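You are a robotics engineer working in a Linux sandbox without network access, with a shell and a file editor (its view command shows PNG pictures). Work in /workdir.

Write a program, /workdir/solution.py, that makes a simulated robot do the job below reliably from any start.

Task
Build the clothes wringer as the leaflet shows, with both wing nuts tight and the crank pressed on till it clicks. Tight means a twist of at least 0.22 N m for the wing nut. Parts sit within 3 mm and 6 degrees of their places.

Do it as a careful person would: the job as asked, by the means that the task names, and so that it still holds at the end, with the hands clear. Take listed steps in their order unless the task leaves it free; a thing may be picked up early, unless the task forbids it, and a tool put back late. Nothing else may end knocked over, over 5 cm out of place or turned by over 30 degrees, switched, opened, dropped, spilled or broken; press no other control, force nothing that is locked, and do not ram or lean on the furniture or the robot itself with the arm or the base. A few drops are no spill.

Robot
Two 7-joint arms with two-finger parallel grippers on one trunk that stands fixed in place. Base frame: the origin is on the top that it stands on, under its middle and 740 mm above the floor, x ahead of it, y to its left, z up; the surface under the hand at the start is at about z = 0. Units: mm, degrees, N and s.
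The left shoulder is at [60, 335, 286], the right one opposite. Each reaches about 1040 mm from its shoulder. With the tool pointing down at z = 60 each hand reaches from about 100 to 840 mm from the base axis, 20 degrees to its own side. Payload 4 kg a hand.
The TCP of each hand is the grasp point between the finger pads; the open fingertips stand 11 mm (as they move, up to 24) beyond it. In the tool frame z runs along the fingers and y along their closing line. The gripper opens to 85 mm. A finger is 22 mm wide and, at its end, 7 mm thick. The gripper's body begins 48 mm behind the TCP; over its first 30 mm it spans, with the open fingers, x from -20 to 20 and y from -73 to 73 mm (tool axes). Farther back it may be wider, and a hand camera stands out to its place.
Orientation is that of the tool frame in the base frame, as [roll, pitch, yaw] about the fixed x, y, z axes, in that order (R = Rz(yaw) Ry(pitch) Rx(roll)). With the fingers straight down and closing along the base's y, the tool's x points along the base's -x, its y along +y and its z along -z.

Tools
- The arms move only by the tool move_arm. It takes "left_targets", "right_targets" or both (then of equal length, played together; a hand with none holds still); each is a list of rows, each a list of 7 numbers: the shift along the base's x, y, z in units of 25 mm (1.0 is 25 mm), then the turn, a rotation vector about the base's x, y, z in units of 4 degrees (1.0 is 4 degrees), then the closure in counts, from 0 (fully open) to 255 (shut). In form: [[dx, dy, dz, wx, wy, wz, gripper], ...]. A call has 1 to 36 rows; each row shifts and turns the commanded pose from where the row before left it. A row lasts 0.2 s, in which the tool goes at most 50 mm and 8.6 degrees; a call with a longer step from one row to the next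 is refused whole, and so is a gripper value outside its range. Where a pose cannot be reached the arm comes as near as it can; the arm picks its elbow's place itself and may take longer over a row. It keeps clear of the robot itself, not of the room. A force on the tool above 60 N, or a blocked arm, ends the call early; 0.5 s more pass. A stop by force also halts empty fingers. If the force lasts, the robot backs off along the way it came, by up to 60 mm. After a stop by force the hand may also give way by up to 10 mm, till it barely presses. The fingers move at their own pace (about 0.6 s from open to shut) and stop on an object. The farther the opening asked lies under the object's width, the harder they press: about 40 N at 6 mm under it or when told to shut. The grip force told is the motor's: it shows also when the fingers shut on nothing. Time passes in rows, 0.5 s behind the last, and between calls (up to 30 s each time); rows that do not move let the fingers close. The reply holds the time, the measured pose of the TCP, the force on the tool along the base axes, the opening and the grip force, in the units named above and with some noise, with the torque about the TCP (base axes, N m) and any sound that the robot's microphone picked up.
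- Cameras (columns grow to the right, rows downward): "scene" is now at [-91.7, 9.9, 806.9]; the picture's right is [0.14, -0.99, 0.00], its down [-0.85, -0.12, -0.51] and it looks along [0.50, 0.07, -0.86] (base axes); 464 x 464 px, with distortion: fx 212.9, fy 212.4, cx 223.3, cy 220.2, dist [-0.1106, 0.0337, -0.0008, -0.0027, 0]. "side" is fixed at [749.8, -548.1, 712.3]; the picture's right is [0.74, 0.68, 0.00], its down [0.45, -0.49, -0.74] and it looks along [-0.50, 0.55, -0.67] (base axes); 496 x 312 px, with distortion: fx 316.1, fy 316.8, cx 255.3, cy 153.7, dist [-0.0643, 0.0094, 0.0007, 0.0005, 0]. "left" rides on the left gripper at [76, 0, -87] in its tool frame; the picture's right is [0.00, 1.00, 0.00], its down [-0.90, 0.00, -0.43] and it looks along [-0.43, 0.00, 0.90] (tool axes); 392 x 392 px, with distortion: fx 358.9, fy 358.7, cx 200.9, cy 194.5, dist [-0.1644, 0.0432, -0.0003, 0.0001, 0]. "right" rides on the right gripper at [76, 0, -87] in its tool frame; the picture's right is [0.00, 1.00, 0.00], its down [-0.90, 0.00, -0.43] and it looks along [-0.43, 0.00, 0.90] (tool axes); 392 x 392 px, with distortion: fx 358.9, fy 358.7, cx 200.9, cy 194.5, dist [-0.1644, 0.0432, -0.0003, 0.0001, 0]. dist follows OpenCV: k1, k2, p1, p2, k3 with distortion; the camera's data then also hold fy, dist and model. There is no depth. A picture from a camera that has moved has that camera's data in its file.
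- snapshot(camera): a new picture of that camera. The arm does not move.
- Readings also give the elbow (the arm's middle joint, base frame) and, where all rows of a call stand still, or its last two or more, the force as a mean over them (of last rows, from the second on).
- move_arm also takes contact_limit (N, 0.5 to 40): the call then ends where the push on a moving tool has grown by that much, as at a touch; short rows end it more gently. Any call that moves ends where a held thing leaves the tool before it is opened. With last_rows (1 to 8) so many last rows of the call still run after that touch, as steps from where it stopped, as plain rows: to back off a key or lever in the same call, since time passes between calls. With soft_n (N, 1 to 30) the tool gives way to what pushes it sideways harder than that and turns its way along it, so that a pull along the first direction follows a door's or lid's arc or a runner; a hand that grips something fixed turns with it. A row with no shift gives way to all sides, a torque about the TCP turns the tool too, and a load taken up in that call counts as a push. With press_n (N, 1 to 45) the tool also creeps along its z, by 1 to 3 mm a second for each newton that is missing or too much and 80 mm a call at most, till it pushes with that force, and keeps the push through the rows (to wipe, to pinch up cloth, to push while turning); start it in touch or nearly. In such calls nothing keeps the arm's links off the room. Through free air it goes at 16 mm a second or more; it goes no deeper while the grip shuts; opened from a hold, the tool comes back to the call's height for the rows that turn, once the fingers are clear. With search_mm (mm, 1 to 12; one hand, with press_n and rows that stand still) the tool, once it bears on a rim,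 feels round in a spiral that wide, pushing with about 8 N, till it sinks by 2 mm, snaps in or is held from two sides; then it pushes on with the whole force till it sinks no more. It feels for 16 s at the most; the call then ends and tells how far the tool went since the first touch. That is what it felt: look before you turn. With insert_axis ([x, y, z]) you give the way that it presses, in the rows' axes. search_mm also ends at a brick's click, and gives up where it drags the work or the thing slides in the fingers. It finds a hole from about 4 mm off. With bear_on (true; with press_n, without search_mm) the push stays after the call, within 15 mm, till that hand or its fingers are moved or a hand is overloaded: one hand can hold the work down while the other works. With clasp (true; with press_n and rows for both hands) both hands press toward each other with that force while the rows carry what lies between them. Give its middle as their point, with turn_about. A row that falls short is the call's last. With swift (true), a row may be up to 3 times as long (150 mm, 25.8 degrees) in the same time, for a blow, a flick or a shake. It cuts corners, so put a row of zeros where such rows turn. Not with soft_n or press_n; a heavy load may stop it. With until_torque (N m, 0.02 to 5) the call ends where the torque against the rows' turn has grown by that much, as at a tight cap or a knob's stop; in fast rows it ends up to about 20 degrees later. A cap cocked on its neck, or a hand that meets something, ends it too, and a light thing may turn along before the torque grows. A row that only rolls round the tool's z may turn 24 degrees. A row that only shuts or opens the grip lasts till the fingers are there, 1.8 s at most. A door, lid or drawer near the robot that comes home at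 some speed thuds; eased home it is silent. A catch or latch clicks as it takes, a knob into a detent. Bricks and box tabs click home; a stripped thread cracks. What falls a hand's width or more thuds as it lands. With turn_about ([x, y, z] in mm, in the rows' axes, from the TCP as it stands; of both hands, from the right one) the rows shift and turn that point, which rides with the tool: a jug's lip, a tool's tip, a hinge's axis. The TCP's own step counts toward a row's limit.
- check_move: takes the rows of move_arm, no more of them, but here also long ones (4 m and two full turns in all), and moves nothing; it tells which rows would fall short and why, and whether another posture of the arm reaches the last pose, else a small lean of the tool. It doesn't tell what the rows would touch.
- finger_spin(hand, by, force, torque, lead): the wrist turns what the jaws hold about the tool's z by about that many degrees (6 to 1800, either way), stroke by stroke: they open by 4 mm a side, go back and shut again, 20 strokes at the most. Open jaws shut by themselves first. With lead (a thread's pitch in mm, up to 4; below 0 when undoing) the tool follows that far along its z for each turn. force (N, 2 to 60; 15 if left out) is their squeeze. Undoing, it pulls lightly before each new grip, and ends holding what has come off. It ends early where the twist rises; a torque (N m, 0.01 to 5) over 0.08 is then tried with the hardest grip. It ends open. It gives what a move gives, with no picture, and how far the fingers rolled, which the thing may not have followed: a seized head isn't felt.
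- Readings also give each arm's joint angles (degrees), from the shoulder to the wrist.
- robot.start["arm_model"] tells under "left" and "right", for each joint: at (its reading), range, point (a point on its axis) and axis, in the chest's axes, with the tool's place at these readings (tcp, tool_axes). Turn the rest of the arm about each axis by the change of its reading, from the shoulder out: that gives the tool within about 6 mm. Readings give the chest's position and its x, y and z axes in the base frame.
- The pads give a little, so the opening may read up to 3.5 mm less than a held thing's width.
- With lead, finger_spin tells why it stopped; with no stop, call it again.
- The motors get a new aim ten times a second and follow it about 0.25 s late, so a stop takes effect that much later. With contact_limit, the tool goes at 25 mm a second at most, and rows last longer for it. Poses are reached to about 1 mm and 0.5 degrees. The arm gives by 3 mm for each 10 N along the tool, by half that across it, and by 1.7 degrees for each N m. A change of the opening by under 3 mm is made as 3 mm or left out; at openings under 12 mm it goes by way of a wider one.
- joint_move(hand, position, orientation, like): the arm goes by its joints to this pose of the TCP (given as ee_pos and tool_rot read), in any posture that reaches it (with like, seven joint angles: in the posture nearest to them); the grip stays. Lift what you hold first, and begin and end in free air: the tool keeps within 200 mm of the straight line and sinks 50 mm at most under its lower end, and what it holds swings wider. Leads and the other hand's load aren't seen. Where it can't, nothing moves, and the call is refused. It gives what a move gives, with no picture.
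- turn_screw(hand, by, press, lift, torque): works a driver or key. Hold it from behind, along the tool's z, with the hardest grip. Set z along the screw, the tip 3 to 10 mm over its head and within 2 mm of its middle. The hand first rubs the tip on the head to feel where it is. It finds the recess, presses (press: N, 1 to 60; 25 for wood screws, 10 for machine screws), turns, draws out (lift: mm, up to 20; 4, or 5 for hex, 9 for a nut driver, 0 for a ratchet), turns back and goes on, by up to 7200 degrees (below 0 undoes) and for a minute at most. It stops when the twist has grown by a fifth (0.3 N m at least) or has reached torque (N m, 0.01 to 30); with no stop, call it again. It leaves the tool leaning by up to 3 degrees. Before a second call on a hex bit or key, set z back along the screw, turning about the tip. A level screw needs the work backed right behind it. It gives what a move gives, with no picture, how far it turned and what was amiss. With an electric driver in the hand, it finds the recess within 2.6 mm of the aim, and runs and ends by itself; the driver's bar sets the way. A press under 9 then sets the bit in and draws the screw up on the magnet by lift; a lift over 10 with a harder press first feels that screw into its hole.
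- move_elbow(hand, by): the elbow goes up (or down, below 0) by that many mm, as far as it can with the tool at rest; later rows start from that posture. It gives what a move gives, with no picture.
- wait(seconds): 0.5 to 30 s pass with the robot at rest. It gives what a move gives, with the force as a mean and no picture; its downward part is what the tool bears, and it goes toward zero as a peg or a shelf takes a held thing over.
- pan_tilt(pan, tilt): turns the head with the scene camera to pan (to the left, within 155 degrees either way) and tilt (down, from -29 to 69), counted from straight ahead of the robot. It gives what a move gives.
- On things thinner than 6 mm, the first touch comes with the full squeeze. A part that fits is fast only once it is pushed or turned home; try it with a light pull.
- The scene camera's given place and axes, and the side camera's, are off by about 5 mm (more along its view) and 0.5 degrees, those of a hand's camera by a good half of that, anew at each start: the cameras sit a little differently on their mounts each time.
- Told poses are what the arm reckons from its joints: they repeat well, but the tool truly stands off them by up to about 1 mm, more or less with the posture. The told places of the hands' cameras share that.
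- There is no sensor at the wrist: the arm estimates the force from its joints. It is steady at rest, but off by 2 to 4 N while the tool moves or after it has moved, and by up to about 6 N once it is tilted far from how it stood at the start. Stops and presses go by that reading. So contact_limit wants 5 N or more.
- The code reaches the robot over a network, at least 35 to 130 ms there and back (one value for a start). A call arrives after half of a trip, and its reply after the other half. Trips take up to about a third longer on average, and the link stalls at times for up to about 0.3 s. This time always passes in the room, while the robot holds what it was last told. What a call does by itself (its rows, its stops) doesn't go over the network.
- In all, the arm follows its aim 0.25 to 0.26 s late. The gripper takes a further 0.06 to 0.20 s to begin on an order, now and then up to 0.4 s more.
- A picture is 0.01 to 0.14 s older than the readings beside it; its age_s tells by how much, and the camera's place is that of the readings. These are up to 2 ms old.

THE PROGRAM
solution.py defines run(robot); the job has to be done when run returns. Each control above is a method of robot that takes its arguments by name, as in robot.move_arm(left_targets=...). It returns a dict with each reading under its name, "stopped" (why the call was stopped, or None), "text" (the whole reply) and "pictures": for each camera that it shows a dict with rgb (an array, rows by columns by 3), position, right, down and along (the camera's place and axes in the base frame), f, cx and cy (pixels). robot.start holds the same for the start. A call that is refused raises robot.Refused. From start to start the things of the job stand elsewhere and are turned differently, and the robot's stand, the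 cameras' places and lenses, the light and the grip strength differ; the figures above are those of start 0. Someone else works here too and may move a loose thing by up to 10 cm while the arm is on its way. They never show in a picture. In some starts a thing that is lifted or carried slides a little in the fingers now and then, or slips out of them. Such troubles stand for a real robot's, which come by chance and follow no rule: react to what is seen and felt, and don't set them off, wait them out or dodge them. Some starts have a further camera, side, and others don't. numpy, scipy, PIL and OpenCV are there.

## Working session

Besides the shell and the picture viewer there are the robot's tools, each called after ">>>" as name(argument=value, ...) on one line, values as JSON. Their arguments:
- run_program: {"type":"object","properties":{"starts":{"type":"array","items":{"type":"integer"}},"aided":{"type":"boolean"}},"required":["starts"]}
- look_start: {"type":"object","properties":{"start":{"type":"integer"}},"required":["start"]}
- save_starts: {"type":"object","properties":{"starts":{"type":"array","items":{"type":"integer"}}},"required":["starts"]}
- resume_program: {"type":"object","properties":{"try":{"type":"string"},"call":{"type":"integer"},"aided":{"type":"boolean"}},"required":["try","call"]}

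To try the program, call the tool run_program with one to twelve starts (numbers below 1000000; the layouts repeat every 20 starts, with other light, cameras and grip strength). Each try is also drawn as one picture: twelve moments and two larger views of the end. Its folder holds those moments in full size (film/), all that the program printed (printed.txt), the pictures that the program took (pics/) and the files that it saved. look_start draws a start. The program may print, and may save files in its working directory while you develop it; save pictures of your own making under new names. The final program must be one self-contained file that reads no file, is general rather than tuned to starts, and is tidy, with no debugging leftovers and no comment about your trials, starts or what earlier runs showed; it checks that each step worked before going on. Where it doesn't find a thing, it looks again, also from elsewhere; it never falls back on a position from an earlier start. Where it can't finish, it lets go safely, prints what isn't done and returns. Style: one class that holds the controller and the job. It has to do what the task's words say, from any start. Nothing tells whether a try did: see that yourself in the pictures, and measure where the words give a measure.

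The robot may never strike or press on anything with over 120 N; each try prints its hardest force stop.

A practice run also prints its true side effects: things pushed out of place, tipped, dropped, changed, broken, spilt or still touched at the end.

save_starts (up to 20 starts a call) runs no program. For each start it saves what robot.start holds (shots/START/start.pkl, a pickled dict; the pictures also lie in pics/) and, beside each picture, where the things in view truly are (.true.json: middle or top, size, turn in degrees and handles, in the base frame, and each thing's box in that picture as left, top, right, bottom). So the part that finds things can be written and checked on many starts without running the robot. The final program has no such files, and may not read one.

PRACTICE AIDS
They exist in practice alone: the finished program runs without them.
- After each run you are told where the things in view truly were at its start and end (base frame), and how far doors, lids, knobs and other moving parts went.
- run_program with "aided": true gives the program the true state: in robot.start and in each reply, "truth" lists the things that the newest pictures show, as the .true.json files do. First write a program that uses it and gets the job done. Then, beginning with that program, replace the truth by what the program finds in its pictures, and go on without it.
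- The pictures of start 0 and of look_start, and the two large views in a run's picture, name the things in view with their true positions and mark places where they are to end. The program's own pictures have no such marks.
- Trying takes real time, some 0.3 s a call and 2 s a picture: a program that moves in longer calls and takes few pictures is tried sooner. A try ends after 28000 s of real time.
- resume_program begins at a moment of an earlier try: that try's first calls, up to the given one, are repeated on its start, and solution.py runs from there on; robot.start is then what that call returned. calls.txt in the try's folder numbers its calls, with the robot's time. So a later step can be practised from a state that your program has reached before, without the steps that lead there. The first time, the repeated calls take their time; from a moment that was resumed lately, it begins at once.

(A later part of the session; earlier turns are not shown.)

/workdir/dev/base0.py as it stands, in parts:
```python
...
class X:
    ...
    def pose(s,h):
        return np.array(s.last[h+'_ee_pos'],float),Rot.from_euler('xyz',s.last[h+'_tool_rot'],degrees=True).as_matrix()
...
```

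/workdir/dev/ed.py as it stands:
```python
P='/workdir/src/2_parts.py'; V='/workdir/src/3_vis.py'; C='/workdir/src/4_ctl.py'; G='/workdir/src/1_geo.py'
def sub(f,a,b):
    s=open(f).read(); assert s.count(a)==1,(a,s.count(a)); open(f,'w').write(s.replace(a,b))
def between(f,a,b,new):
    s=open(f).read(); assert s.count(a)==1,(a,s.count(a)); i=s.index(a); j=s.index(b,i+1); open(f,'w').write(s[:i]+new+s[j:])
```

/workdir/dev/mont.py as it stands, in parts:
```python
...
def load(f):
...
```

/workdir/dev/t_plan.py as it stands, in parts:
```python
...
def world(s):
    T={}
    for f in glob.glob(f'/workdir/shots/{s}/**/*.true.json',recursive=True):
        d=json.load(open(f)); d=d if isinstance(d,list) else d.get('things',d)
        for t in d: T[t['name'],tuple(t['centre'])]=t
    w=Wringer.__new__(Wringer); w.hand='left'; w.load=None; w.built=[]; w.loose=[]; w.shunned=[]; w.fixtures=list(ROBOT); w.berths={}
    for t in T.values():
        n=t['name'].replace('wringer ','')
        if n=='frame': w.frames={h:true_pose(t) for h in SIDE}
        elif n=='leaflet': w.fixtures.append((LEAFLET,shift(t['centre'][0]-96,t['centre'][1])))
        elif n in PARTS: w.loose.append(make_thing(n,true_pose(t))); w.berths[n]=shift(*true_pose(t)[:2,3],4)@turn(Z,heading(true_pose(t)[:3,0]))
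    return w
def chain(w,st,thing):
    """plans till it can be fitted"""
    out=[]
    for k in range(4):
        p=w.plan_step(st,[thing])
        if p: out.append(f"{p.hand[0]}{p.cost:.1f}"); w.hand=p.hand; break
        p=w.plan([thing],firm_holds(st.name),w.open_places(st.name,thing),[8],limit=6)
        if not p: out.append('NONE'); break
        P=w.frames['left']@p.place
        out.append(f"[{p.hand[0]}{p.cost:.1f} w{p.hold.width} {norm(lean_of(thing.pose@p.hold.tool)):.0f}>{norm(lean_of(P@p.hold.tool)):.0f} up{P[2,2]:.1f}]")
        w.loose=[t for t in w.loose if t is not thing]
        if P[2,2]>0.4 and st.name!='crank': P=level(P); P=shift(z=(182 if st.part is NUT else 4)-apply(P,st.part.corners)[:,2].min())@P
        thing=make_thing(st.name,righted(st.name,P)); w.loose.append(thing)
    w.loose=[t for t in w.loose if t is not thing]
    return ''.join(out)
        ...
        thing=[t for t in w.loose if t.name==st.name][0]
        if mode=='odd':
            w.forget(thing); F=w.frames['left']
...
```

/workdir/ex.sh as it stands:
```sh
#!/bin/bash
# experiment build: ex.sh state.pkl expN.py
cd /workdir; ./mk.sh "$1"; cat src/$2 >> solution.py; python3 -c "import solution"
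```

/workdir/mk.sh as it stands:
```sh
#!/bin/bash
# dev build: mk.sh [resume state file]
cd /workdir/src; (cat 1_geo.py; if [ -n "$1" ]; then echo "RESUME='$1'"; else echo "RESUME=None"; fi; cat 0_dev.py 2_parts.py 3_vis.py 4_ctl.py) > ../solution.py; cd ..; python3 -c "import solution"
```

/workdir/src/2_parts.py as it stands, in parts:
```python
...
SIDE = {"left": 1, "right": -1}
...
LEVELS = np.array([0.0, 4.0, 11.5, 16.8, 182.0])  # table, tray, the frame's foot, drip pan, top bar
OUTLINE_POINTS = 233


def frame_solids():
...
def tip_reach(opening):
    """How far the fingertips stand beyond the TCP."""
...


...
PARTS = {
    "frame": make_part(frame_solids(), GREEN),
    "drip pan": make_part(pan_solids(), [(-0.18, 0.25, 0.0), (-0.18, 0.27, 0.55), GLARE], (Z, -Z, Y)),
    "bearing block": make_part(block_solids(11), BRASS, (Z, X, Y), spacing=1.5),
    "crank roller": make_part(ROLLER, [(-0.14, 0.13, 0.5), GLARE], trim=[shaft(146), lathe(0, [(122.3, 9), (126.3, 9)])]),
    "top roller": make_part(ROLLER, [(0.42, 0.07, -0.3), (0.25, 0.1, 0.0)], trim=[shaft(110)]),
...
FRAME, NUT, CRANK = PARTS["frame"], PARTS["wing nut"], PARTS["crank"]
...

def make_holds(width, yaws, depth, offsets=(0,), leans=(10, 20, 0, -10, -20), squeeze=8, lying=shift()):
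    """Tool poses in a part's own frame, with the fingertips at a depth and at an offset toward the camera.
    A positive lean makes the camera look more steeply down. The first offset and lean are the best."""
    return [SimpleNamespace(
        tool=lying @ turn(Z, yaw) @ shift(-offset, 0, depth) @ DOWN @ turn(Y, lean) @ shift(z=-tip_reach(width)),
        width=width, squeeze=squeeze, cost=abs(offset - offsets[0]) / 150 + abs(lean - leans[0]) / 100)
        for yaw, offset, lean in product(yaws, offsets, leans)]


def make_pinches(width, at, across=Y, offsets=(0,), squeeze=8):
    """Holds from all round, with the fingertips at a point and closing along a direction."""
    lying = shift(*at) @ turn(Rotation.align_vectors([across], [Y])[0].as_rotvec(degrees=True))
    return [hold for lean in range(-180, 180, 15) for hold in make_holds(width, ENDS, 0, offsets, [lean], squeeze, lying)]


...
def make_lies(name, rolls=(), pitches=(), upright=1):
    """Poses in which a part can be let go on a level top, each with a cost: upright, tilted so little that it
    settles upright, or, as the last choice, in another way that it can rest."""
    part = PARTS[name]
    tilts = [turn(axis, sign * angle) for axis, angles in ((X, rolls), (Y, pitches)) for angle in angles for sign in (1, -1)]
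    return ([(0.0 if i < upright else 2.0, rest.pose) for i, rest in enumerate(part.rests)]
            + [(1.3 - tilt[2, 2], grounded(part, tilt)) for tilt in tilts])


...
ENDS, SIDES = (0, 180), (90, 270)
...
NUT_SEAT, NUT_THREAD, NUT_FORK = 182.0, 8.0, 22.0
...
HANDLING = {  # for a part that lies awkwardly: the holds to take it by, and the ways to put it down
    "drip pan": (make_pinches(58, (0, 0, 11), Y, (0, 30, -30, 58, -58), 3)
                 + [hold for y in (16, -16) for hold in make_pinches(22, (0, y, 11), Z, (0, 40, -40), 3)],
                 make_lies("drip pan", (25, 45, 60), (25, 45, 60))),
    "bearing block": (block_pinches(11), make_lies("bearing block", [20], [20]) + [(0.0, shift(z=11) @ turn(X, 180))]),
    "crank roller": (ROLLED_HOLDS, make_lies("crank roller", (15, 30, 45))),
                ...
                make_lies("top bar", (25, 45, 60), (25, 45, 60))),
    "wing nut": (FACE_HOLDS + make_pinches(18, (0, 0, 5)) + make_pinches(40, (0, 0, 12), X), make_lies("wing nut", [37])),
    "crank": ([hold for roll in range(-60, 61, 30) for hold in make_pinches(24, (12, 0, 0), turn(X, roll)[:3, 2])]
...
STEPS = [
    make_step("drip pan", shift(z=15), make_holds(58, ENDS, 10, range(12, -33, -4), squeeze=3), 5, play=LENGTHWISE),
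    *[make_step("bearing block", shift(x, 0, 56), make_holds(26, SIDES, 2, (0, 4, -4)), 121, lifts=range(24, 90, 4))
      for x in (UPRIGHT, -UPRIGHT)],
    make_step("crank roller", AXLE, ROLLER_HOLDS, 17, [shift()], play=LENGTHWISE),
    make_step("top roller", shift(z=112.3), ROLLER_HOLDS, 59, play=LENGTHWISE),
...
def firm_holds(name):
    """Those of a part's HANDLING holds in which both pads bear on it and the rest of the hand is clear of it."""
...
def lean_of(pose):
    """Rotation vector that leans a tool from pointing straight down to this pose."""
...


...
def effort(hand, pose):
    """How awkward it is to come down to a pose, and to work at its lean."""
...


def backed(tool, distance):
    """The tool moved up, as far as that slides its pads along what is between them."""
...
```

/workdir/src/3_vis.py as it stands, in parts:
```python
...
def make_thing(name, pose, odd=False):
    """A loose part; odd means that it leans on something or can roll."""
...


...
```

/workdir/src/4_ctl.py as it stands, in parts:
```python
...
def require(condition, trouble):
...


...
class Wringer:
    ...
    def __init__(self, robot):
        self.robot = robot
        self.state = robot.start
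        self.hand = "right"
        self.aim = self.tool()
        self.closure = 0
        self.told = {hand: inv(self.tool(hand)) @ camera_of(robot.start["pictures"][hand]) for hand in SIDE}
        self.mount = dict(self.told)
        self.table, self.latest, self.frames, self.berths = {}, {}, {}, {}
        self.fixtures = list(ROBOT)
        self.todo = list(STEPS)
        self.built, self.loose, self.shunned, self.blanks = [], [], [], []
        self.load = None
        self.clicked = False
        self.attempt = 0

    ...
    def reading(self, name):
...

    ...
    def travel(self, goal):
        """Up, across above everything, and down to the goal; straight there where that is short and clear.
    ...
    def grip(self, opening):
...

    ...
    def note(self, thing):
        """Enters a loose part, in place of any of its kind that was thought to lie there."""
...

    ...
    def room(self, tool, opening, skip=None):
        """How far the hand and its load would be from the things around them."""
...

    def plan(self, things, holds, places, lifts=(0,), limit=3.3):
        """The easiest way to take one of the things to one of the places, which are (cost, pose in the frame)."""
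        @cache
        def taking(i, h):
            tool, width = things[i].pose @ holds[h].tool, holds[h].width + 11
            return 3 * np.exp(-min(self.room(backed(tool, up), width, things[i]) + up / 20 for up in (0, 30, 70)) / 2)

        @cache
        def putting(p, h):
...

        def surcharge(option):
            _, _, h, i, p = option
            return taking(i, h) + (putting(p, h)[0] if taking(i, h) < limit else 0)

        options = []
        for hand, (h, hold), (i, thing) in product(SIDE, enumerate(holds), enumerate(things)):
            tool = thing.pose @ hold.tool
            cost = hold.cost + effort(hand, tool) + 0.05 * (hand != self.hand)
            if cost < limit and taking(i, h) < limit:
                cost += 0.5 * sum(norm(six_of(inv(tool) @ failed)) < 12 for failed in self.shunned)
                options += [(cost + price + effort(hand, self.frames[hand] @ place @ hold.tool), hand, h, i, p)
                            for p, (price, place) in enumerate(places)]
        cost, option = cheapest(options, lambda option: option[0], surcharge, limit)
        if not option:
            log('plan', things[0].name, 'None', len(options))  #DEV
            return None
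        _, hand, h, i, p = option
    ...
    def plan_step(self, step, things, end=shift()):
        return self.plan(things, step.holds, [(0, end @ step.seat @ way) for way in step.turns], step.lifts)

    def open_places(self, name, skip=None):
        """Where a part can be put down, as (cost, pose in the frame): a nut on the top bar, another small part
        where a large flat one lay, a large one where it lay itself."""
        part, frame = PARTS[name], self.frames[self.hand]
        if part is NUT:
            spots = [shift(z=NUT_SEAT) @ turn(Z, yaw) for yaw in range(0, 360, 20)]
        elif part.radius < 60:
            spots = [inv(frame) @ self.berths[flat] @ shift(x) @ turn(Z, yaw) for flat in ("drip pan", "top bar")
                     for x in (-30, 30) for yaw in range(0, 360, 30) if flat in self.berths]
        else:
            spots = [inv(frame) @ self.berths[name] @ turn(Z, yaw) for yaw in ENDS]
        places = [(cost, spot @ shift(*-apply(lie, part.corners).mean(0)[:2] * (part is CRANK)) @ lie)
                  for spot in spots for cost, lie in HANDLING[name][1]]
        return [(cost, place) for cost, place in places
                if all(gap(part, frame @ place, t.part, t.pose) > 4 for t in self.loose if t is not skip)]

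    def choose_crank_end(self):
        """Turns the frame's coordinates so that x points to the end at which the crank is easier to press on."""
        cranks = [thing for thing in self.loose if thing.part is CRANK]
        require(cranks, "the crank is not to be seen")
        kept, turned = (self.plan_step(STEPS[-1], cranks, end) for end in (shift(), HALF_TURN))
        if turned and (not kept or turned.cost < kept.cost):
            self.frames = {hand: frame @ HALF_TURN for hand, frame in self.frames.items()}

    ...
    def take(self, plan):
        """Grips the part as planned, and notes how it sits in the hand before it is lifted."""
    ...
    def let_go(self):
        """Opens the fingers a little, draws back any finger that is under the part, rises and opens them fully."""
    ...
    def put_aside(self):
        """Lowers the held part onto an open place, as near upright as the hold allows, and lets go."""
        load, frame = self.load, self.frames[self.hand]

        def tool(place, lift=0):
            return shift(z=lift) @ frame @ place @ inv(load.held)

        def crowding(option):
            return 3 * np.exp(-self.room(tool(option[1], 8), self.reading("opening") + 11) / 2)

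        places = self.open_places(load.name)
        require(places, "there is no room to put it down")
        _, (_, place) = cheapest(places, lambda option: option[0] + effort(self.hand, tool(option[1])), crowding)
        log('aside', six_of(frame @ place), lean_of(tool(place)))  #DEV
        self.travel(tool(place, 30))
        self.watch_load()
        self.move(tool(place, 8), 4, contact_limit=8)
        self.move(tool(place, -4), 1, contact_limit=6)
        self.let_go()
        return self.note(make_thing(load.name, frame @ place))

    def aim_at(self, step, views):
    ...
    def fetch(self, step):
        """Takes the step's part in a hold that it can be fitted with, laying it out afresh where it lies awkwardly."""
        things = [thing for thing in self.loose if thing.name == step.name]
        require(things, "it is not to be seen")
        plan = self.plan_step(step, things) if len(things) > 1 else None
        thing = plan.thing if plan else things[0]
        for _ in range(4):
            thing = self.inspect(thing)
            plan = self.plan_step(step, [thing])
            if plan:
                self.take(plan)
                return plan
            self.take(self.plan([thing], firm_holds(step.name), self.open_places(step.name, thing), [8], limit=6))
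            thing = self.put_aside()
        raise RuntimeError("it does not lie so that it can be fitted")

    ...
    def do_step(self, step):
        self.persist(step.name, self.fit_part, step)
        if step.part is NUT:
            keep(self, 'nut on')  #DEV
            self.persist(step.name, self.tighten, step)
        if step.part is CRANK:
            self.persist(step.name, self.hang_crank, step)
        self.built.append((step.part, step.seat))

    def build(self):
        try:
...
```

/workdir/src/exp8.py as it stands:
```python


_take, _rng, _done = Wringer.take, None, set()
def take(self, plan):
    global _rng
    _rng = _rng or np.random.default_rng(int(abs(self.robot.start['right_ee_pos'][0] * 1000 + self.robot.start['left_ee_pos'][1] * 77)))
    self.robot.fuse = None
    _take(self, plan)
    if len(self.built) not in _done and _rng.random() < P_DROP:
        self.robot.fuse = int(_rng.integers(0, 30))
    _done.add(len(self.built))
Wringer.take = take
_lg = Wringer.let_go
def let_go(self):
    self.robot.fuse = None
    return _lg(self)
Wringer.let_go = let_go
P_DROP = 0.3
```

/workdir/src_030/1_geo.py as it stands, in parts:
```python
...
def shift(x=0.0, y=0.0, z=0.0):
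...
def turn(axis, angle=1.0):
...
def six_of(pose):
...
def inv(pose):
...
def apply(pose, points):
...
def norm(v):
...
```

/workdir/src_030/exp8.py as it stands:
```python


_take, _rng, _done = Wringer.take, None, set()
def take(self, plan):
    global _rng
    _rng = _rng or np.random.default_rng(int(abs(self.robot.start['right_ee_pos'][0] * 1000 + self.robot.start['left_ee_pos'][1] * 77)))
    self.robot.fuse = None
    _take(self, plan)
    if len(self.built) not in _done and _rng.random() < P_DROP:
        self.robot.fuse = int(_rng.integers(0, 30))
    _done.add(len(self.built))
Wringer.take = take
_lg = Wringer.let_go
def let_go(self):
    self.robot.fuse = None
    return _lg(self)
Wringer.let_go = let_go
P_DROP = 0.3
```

```bash
cd /workdir; cat > /tmp/e4.py <<'E'
exec(open('/workdir/dev/ed.py').read())
sub(P,'''def make_pinches(width, at, across=Y, offsets=(0,), squeeze=8):''','''def make_pinches(width, at, across=Y, offsets=(0,), squeeze=8, cost=0.0):''')
sub(P,'''    return [hold for lean in range(-180, 180, 15) for hold in make_holds(width, ENDS, 0, offsets, [lean], squeeze, lying)]''',
'''    return [hold for lean in range(-180, 180, 15)
            for hold in make_holds(width, ENDS, 0, offsets, [lean], squeeze, lying, cost)]''')
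sub(P,'''squeeze=8, lying=shift()):''','''squeeze=8, lying=shift(), cost=0.0):''')
sub(P,'''cost=abs(offset - offsets[0])''','''cost=cost + abs(offset - offsets[0])''')
sub(P,'''make_pinches(18, (0, 0, 5)) + make_pinches(40, (0, 0, 12), X), make_lies("wing nut", [37])),''','''make_pinches(18, (0, 0, 5), cost=1) + make_pinches(40, (0, 0, 12), X, cost=2),
                 make_lies("wing nut", [37])),''')
sub(P,'''(0.0 if i < upright else 2.0, rest.pose)''','''(0.0 if i < upright else ASKEW, rest.pose)''')
sub(P,'''OUTLINE_POINTS = 233\n''','''OUTLINE_POINTS = 233\nASKEW = 3.0  # the cost of putting a part down in a way that leaves it to be turned over\n''')
sub(C,'def plan(self, things, holds, places, lifts=(0,), limit=3.3):','def plan(self, things, holds, places, lifts, limit, steepest):')
sub(C,'''            if cost < limit and taking(i, h) < limit:''','''            if cost < limit and norm(lean_of(tool)) < steepest and taking(i, h) < 3:''')
sub(C,'''            return taking(i, h) + (putting(p, h)[0] if taking(i, h) < limit else 0)''','''            return taking(i, h) + putting(p, h)[0] + limit * (putting(p, h)[0] > 3.5)''')
sub(C,'''for way in step.turns], step.lifts)
''','''for way in step.turns], step.lifts, 3.3, 55)

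    def plan_laying_out(self, thing):
        places = [(cost, place) for cost, place in self.open_places(thing.name, thing)
                  if norm(six_of(inv(self.frames[self.hand] @ place) @ thing.pose)[3:]) > 45
                  or norm((self.frames[self.hand] @ place - thing.pose)[:3, 3]) > 70]
        return self.plan([thing], firm_holds(thing.name), places, [8], 7, 70)
''')
sub(C,'''self.take(self.plan([thing], firm_holds(step.name), self.open_places(step.name, thing), [8], limit=6))''','''self.take(self.plan_laying_out(thing))''')
between(C,'''        part, frame = PARTS[name], self.frames[self.hand]
        if part is NUT:''','''        return [(cost, place) for cost, place in places
                if all(gap''','''        part, frame = PARTS[name], self.frames[self.hand]
        if part is NUT:
            spots = [shift(z=NUT_SEAT)]
        elif part.radius < 60:
            spots = [inv(frame) @ self.berths[flat] @ shift(x) for flat in ("drip pan", "top bar") for x in (-30, 30)]
        else:
            spots = [inv(frame) @ self.berths[name]]
        places = [(cost + (part.radius > 60 and yaw % 180 > 0), spot @ turn(Z, yaw) @ lie)
                  for spot, yaw, (cost, lie) in product(spots, range(0, 360, 30), HANDLING[name][1])]
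''')
sub(C,'''        cranks = [thing for thing in self.loose if thing.part is CRANK]
        require(cranks, "the crank is not to be seen")
''','''        missing = {step.name for step in STEPS} - set(self.berths)
        require(not missing, "not to be seen: " + ", ".join(sorted(missing)))
        cranks = [thing for thing in self.loose if thing.part is CRANK]
''')
sub('/workdir/dev/t_plan.py','w.plan([thing],firm_holds(st.name),w.open_places(st.name,thing),[8],limit=6)','w.plan_laying_out(thing)')
sub('/workdir/dev/t_plan.py',"        if mode=='odd':","        if st.part is NUT and abs(thing.pose[2,2])<.7: thing.pose=thing.pose@turn(Z,18)\n        if mode=='odd':")
E
python3 /tmp/e4.py; ./mk.sh; (python3 dev/t_plan.py plain 3 5 12 16 19 > /tmp/a.txt 2>&1;  python3 dev/t_plan.py odd 2 4 7 >> /tmp/a.txt 2>&1 ) &  python3 dev/t_plan.py odd 1 3 5 12 8 > /tmp/b.txt 2>&1; wait; cat /tmp/a.txt /tmp/b.txt | sed 's/drip  [lr][0-9.]* | beari [lr].*top b [lr][0-9.]*//'
```

```text
3  | wing  r0.2 | wing  [r0.8 w12 0>55 up0.8]r0.2 | crank l0.7 8s
5  | wing  r0.3 | wing  [r0.9 w12 0>55 up0.8]l0.2 | crank l0.6 7s
12  | wing  r0.1 | wing  [r0.9 w12 0>55 up0.8]l0.2 | crank l0.6 8s
16  | wing  r0.1 | wing  [r0.9 w12 0>55 up0.8]r0.1 | crank l0.9 6s
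19  | wing  r0.1 | wing  [r0.8 w12 0>55 up0.8]r0.1 | crank l0.7 8s
2 drip 2@[-48  51] [l1.1 w22 0>45 up0.7]l0.7 | beari0@[-136  162] l0.8 | beari0@[-157  103] l0.6 | crank0@[196  36] l0.8 | top r0@[278  31] l0.4 | press1@[-240  133] [r0.5 w26 30>60 up1.0]l0.6 | press2@[ 9 83] [r0.5 w26 30>60 up1.0]l0.6 | leaf 2@[-209   69] [r0.8 w4 0>50 up0.8]r0.4 | top b2@[-236  147] [r0.8 w16 15>47 up0.7]r0.4 | wing 2@[44 57] NONE | wing 1@[ 2 40] NONE | crank1@[ 14 124] [r0.1 w22 6>6 up0.1]l1.2 13s
4 drip 2@[178 -33] [l0.9 w22 0>30 up0.5]r0.4 | beari2@[-86  81] [l3.8 w22 15>15 up0.0][r0.4 w26 45>45 up-1.0]r0.8 | beari1@[-311  -53] [r4.2 w22 15>15 up0.0][r0.5 w26 45>45 up-1.0]r0.9 | crank0@[143  47] [r0.5 w40 30>30 up1.0]l0.9 | top r0@[199  69] r0.1 | press0@[-199   34] r0.8 | press1@[-238 -103] [l0.7 w26 45>45 up-1.0]r0.5 | leaf 0@[-213   86] l0.6 | top b1@[-196   60] [r3.9 w58 15>15 up-1.0][r4.2 w58 0>0 up-1.0][r4.2 w58 0>0 up-1.0][r4.2 w58 0>0 up-1.0] | wing 1@[113 151] [l0.9 w12 1>55 up0.8]r0.2 | wing 2@[-30 134] NONE | crank0@[ 46 125] l1.2 21s
7 drip 2@[212 115] [r1.1 w22 30>52 up0.7]r0.5 | beari2@[-247  101] [r3.5 w22 30>30 up0.0][r1.1 w26 0>70 up0.9]l0.9 | beari2@[-39  53] [r0.6 w26 30>60 up-1.0]l0.7 | crank0@[152 -44] l1.8 | top r0@[253  39] l0.3 | press0@[-284   52] r0.7 | press1@[-171  -79] [l1.2 w26 0>70 up0.9]l0.6 | leaf 2@[-104   95] NONE | top b1@[-439   50] [r3.7 w58 0>0 up-1.0][r3.8 w58 0>0 up-1.0][r3.8 w58 0>0 up-1.0][r3.8 w58 0>0 up-1.0] | wing 2@[ 33 101] NONE | wing 0@[88 67] [r1.2 w18 15>15 up1.0]r0.2 | crank0@[-67 101] l1.2 15s
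1 drip 0@[145 157] [r1.5 w58 0>25 up0.9]l1.0 | beari0@[-186   43] l0.9 | beari2@[-119   51] [l0.5 w26 45>45 up1.0]l0.9 | crank0@[132  55] [l0.6 w40 25>25 up1.0]l0.6 | top r0@[239  48] r1.0 | press1@[-149  166] [r0.7 w26 45>45 up-1.0]l1.1 | press2@[-217   31] [l0.8 w26 15>55 up0.9]l0.6 | leaf 2@[-271  112] [l0.8 w4 0>50 up0.8]l0.2 | top b0@[-317  107] l0.3 | wing 2@[189  73] [r1.8 w12 1>55 up0.8]l0.1 | wing 3@[28 96] NONE | crank0@[56 77] [r0.2 w22 6>6 up0.1][r0.1 w22 10>10 up0.1][r0.1 w22 10>10 up0.1][r0.1 w22 10>10 up0.1] 21s
3 drip 0@[200  91] r0.4 | beari1@[ 0 45] NONE | beari2@[-55  32] [r0.8 w26 15>55 up0.9]r0.8 | crank0@[ 88 113] l1.0 | top r0@[255 150] r0.6 | press1@[-138  -30] [l0.8 w26 30>60 up-1.0]l0.6 | press0@[-184   68] l0.4 | leaf 2@[-106   70] [l1.8 w4 30>56 up0.8]l0.4 | top b2@[-325   45] [l1.0 w16 15>47 up0.7]r0.6 | wing 0@[ 72 124] r0.3 | wing 2@[-12 123] [r0.9 w12 1>55 up0.8]r0.2 | crank1@[-19 151] [r0.1 w22 6>6 up0.1]l1.2 10s
5 drip 2@[200  75] [l0.9 w22 15>47 up0.7]l0.9 | beari2@[-147   85] [r0.6 w26 30>60 up1.0]r1.6 | beari0@[-230  119] l0.7 | crank0@[111  80] r2.3 | top r0@[127 138] r0.2 | press2@[-147   62] [r0.6 w26 30>60 up-1.0]r0.8 | press1@[-169   53] [l0.6 w26 30>60 up-1.0]l0.7 | leaf 0@[-162   31] l0.6 | top b0@[-264   67] l0.3 | wing 1@[128 138] [r1.1 w12 1>55 up0.8]l0.1 | wing 2@[ 15 151] [r1.0 w12 1>55 up0.8]l0.1 | crank1@[23 75] [r0.4 w22 10>10 up0.1]l0.9 11s
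12 drip 0@[-3 98] l0.2 | beari2@[10 91] [l0.7 w26 30>60 up1.0]l0.9 | beari0@[ 7 75] l1.3 | crank0@[ 28 -96] l0.5 | top r0@[  47 -223] l0.6 | press0@[18 89] l2.5 | press1@[-24  62] [l0.7 w26 30>60 up1.0]l0.5 | leaf 0@[ -11 -109] l0.1 | top b1@[144 276] [r3.2 w58 15>15 up-1.0][r4.0 w58 0>0 up-1.0][r4.0 w58 0>0 up-1.0][r4.0 w58 0>0 up-1.0] | wing 0@[139  44] [l1.3 w18 30>30 up1.0]l0.1 | wing 3@[249 -33] [r1.9 w12 36>55 up0.8]l0.2 | crank1@[216  68] r1.2 13s
8 drip 2@[241  86] [r1.0 w22 15>47 up0.7]r0.4 | beari1@[-192  115] [l1.0 w26 30>40 up0.9]r0.8 | beari1@[-143   55] [r0.7 w26 45>45 up1.0]r0.7 | crank0@[247  84] r0.4 | top r0@[117  76] r2.6 | press0@[-135   46] l0.9 | press1@[ 3 73] [l3.3 w28 30>30 up0.0][l1.2 w26 0>70 up0.9]r0.6 | leaf 2@[-164   61] [l1.0 w4 0>50 up0.8]r0.4 | top b1@[-326  166] [r3.9 w58 30>30 up-1.0][r4.2 w58 15>15 up-1.0][r3.2 w58 15>15 up-1.0][r4.2 w58 15>15 up-1.0] | wing 3@[178 111] [r1.7 w12 36>55 up0.8]r0.2 | wing 0@[17 57] r2.4 | crank0@[-26 201] l1.3 14s
```

```bash
cd /workdir; cat > dev/t_dbg.py <<'E'
__name__='x'
exec(open('/workdir/dev/t_plan.py').read())
for s,c,k in ((4,(-30,134),2),(7,(33,101),2),(1,(28,96),3)):
    w=world(s); w.choose_crank_end(); F=w.frames['left']; w.built=[(st.part,st.seat) for st in STEPS[:9]]; w.loose=[t for t in w.loose if t.part is CRANK]
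    print(s,'at',apply(F,[*c,0]).round(),'frame',six_of(F).round(),'leaflet',w.fixtures[-1][1][:3,3], 'crank',w.loose[0].pose[:3,3].round())
    res=[]
    for yaw in range(0,360,30):
        th=make_thing('wing nut',F@shift(*c)@turn(Z,yaw)@NUT.rests[k].pose); p=w.plan_laying_out(th); res.append(p and round(p.cost,1))
    print(res)
w=world(4); w.choose_crank_end(); w.loose=[t for t in w.loose if t.name not in('top bar','leaf spring','pressure block','bearing block')]
part=PARTS['top bar']; P=w.berths['top bar']@part.rests[1].pose
for h in firm_holds('top bar'):
    T=P@h.tool; l=norm(lean_of(T))
    if 50<l<70 and h.width==58: print(round(l),apply(h.tool,[0,0,tip_reach(58)]).round(),'cam up',T[2,0]>0,[round(effort(hd,T),1) for hd in SIDE],round(w.room(T,69),1))
E
python3 dev/t_dbg.py
```

```text
4 at [207. -98.   0.] frame [343. -82.   0.   0.   0.  84.] leaflet [ 449. -289.    0.] crank [175. -89.  17.]
[np.float64(2.3), None, None, None, None, None, None, None, None, None, None, None]
7 at [268.  52.   0.] frame [371.  28.   0.   0.   0.  95.] leaflet [ 489. -270.    0.] crank [204. -24.  17.]
[np.float64(1.9), np.float64(1.0), np.float64(0.9), np.float64(0.9), np.float64(0.9), np.float64(0.9), np.float64(1.5), np.float64(1.1), np.float64(1.0), np.float64(1.2), None, None]
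1 at [227. 141.   0.] frame [327. 132.   0.   0.   0. 101.] leaflet [ 442. -166.    0.] crank [154.  76.  17.]
[None, None, None, None, np.float64(1.7), np.float64(1.6), np.float64(1.8), np.float64(1.5), np.float64(1.6), np.float64(1.5), None, None]
60 [-40.   0.   8.] cam up True [np.float64(10.8), np.float64(1.2)] -54.9
60 [-90.   0.   8.] cam up True [np.float64(10.8), np.float64(1.4)] -66.2
60 [40. -0.  8.] cam up True [np.float64(10.8), np.float64(10.8)] 4.2
60 [90. -0.  8.] cam up True [np.float64(10.8), np.float64(10.4)] 4.2
60 [0. 0. 8.] cam up False [np.float64(10.8), np.float64(10.8)] -26.3
60 [40.  0.  8.] cam up False [np.float64(10.8), np.float64(10.8)] -26.3
60 [90.  0.  8.] cam up False [np.float64(10.8), np.float64(10.4)] -26.3
60 [0. 0. 8.] cam up False [np.float64(10.8), np.float64(0.5)] -49.2
60 [-40.   0.   8.] cam up False [np.float64(10.8), np.float64(0.7)] -54.9
60 [-90.   0.   8.] cam up False [np.float64(10.8), np.float64(1.0)] -66.2
```

```bash
cd /workdir; cat > dev/t_dbg.py <<'E'
__name__='x'
exec(open('/workdir/dev/t_plan.py').read())
for s in (4,12):
  for name,n in (('top bar',8),('drip pan',0),('leaf spring',7)):
    w=world(s); w.choose_crank_end(); w.built=[(st.part,st.seat) for st in STEPS[:n]]; w.loose=[t for t in w.loose if t.name in [st.name for st in STEPS[n+1:]]]
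    res=[]
    for yaw in range(0,180,30):
        th=make_thing(name,w.berths[name]@turn(Z,yaw)@PARTS[name].rests[1].pose); p=w.plan_laying_out(th); res.append(p and f"{p.hand[0]}{p.cost:.1f}/{p.place[2,2]:.1f}")
    print(s,name,w.berths[name][:2,3],res,flush=True)
E
python3 dev/t_dbg.py
```

```text
4 top bar [ 280. -451.] ['r4.2/-1.0', 'r3.2/0.5', 'r3.2/0.5', 'r3.2/-1.0', 'r3.2/-1.0', 'r4.1/0.5']
4 drip pan [280. 193.] ['r2.6/0.5', 'r3.3/-1.0', 'r1.7/0.5', 'l3.1/-1.0', 'l3.1/-1.0', 'r1.8/0.5']
4 leaf spring [ 280. -369.] [None, None, 'r3.5/-1.0', 'r3.7/-1.0', 'r3.2/0.5', None]
12 top bar [ 330. -351.] ['r4.0/-1.0', 'r3.7/-1.0', 'r3.2/-1.0', 'l3.1/0.5', 'l3.1/0.5', 'l3.1/0.5']
12 drip pan [330. 293.] ['l3.5/0.5', 'r2.6/0.5', 'l2.0/0.5', 'l3.1/-1.0', 'l2.3/0.5', 'l3.7/-1.0']
12 leaf spring [ 330. -269.] ['r4.4/-1.0', 'l4.4/-1.0', 'l2.8/0.5', 'r3.4/-1.0', 'l2.8/0.5', 'l2.7/0.5']
```

```bash
cd /workdir; cat > /tmp/e5.py <<'E'
exec(open('/workdir/dev/ed.py').read())
between(C,'''    def plan_laying_out(''','    def open_places(','''    def plan_laying_out(self, thing):
        return self.plan([thing], firm_holds(thing.name), self.open_places(thing.name, thing), [8], 8, 70)

''')
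sub(C,'''        return [(cost, place) for cost, place in places
                if all(gap''','''        return [(cost + 1.5 * sum(abs(np.diag(inv(old) @ place)[:3]).min() > 0.9 for old in self.laid), place)
                for cost, place in places if all(gap''')
sub(C,'''        where a large flat one lay, a large one where it lay itself."""''','''        where a large flat one lay, a large one where it lay itself. Turns that were used before cost more."""''')
sub(C,'''        self.let_go()
        return self.note(make_thing(load.name''','''        self.let_go()
        self.laid.append(shift(*-place[:3, 3]) @ place)
        return self.note(make_thing(load.name''')
sub(C,'self.shunned, self.blanks = [], [], [], []','self.shunned, self.blanks, self.laid = [], [], [], [], []')
sub(C,'''        self.built.append((step.part, step.seat))
''','''        self.built.append((step.part, step.seat))
        self.shunned, self.blanks, self.laid = [], [], []
''')
sub('/workdir/dev/t_plan.py',"w.berths={}","w.berths={}; w.laid=[]")
sub('/workdir/dev/t_plan.py',"        w.loose=[t for t in w.loose if t is not thing]\n        if P","        w.loose=[t for t in w.loose if t is not thing]; w.laid.append(shift(*-p.place[:3,3])@p.place)\n        if P")
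sub('/workdir/dev/t_plan.py',"    out=[]\n","    out=[]; w.laid=[]\n")
E
python3 /tmp/e5.py; ./mk.sh; python3 dev/t_plan.py odd 1 4 | cut -c1-900; sed -n '/    def put_aside/,/    def aim_at/p;/    def approach/,/    def watch_load/p' src/4_ctl.py | grep -v '#DEV'; ./ex.sh "" exp8.py
```

```text
1 drip 0@[145 157] [r1.5 w58 0>25 up0.9]l1.0 | beari0@[-186   43] l0.9 | beari2@[-119   51] [l0.5 w26 45>45 up1.0]l0.9 | crank0@[132  55] [l0.6 w40 25>25 up1.0]l0.6 | top r0@[239  48] r1.0 | press1@[-149  166] [r0.7 w26 45>45 up-1.0]l1.1 | press2@[-217   31] [l0.8 w26 15>55 up0.9]l0.6 | leaf 2@[-271  112] [l0.8 w4 0>50 up0.8]l0.2 | top b0@[-317  107] l0.3 | wing 2@[189  73] [r1.8 w12 1>55 up0.8]l0.1 | wing 3@[28 96] NONE | crank0@[56 77] [r0.2 w22 6>6 up0.1][r0.1 w22 10>10 up0.1][r0.1 w22 10>10 up0.1]l1.6 19s
4 drip 2@[178 -33] [l0.9 w22 0>30 up0.5]r0.4 | beari2@[-86  81] [l3.8 w22 15>15 up0.0][r0.4 w26 45>45 up-1.0]r0.8 | beari1@[-311  -53] [r4.2 w22 15>15 up0.0][r0.5 w26 45>45 up-1.0]r0.9 | crank0@[143  47] [r0.5 w40 30>30 up1.0]l0.9 | top r0@[199  69] r0.1 | press0@[-199   34] r0.8 | press1@[-238 -103] [l0.7 w26 45>45 up-1.0]r0.5 | leaf 0@[-213   86] l0.6 | top b1@[-196   60] [r3.9 w58 15>15 up-1.0][r4.2 w58 15>15 up-1.0][r4.1 w58 60>60 up0.5]r0.5 | wing 1@[113 151] [r0.9 w12 1>55 up0.8]r0.1 | wing 2@[-30 134] NONE | crank0@[ 46 125] l1.2 21s
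    def approach(self, thing, hold):
        """Brings the open fingers just above the part, which is looked at from two places on the way."""
        def merit(pose):
            sight = apply(inv(pose @ self.mount[self.hand]), thing.middle)
            return (min(self.room(pose, 85, thing), 12) - 12 * (strain(self.hand, pose) > 1)
                    - 8 * (max(abs(sight[:2])) > 0.4 * sight[2]))

        tool = settled(thing) @ hold.tool
        above, axes = backed(tool, 55 + 0.6 * thing.part.radius), level(tool)[:3, :2]
        asides = [(-45, 0), (-30, 0), (-15, 0), (0, 0), (30, 35), (30, -35), (30, 0), (55, 0)]
        self.travel(max((shift(*axes @ aside) @ above for aside in asides), key=merit))
        first = self.look()
        self.see_loose(thing, [first])
        self.move(backed(settled(thing) @ hold.tool, 55))
        self.grip(hold.width + 11)
        self.move(backed(settled(thing) @ hold.tool, 30))
        sight = (first.camera - thing.pose)[:3, 3]
        self.see_loose(thing, [first, self.look()], moves=[sight * z / sight[2] for z in (0, -4, 4)], sink=3)

    def take(self, plan):
        """Grips the part as planned, and notes how it sits in the hand before it is lifted."""
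        require(plan, "no hand can get at it")
        self.use(plan.hand)
        thing, hold, part = plan.thing, plan.hold, plan.thing.part
        self.shunned.append(thing.pose @ hold.tool)
        self.approach(thing, hold)
        goal = settled(thing) @ hold.tool
        self.move(goal, 2.5, contact_limit=8)
        require(norm((self.tool() - goal)[:3, 3]) < 4, "the fingers met something")
        self.grip(hold.width - hold.squeeze)
        require(self.gripping() and abs(self.reading("opening") - hold.width) < 4, "the fingers missed it")
        self.forget(thing)
        view, tilt = self.look(), tilt_slack(thing)
        others = self.assembly() + [(t.part, t.pose) for t in self.loose]
        pose = refine([view], part, thing.pose, [2, 2, 0.05, tilt, tilt, 3], others, (10, 8, 6, 4, 3, 2, 2))
        held = inv(view.tool) @ pose
        self.load = SimpleNamespace(name=thing.name, part=part, held=held, seen=in_hand(view, part, held))
        self.rise(self.aim[2, 3] + 24, 6)
        self.rise(self.aim[2, 3] + 30, 15)

    def watch_load(self):
    def put_aside(self):
        """Lowers the held part onto an open place, as near upright as the hold allows, and lets go."""
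        load, frame = self.load, self.frames[self.hand]

        def tool(place, lift=0):
            return shift(z=lift) @ frame @ place @ inv(load.held)

        def crowding(option):
            return 3 * np.exp(-self.room(tool(option[1], 8), self.reading("opening") + 11) / 2)

        places = self.open_places(load.name)
        require(places, "there is no room to put it down")
        _, (_, place) = cheapest(places, lambda option: option[0] + effort(self.hand, tool(option[1])), crowding)
        self.travel(tool(place, 30))
        self.watch_load()
        self.move(tool(place, 8), 4, contact_limit=8)
        self.move(tool(place, -4), 1, contact_limit=6)
        self.let_go()
        self.laid.append(shift(*-place[:3, 3]) @ place)
        return self.note(make_thing(load.name, frame @ place))

    def aim_at(self, step, views):
```

```bash
cd /workdir; cat > /tmp/e6.py <<'E'
exec(open('/workdir/dev/ed.py').read())
sub(C,'''            return (min(self.room(pose, 85, thing), 12) - 12''','''            return (min(self.room(pose, self.reading("opening"), thing), 12) - 12''')
sub(C,'''        asides = [(-45, 0), (-30, 0), (-15, 0), (0, 0), (30, 35), (30, -35), (30, 0), (55, 0)]
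        self.travel(max((shift(*axes @ aside) @ above for aside in asides), key=merit))
''','''        asides = [(-45, 0), (-30, 0), (-15, 0), (0, 0), (30, 35), (30, -35), (30, 0), (55, 0)]
        if min(self.room(backed(tool, up), 85, thing) for up in (55, 100, 150)) < 8:
            self.grip(hold.width + 11)
        self.travel(max((shift(*axes @ aside) @ above for aside in asides), key=merit))
''')
E
python3 /tmp/e6.py; ./ex.sh "" exp8.py; cp -r src src_031
```

```text
(no output)
```

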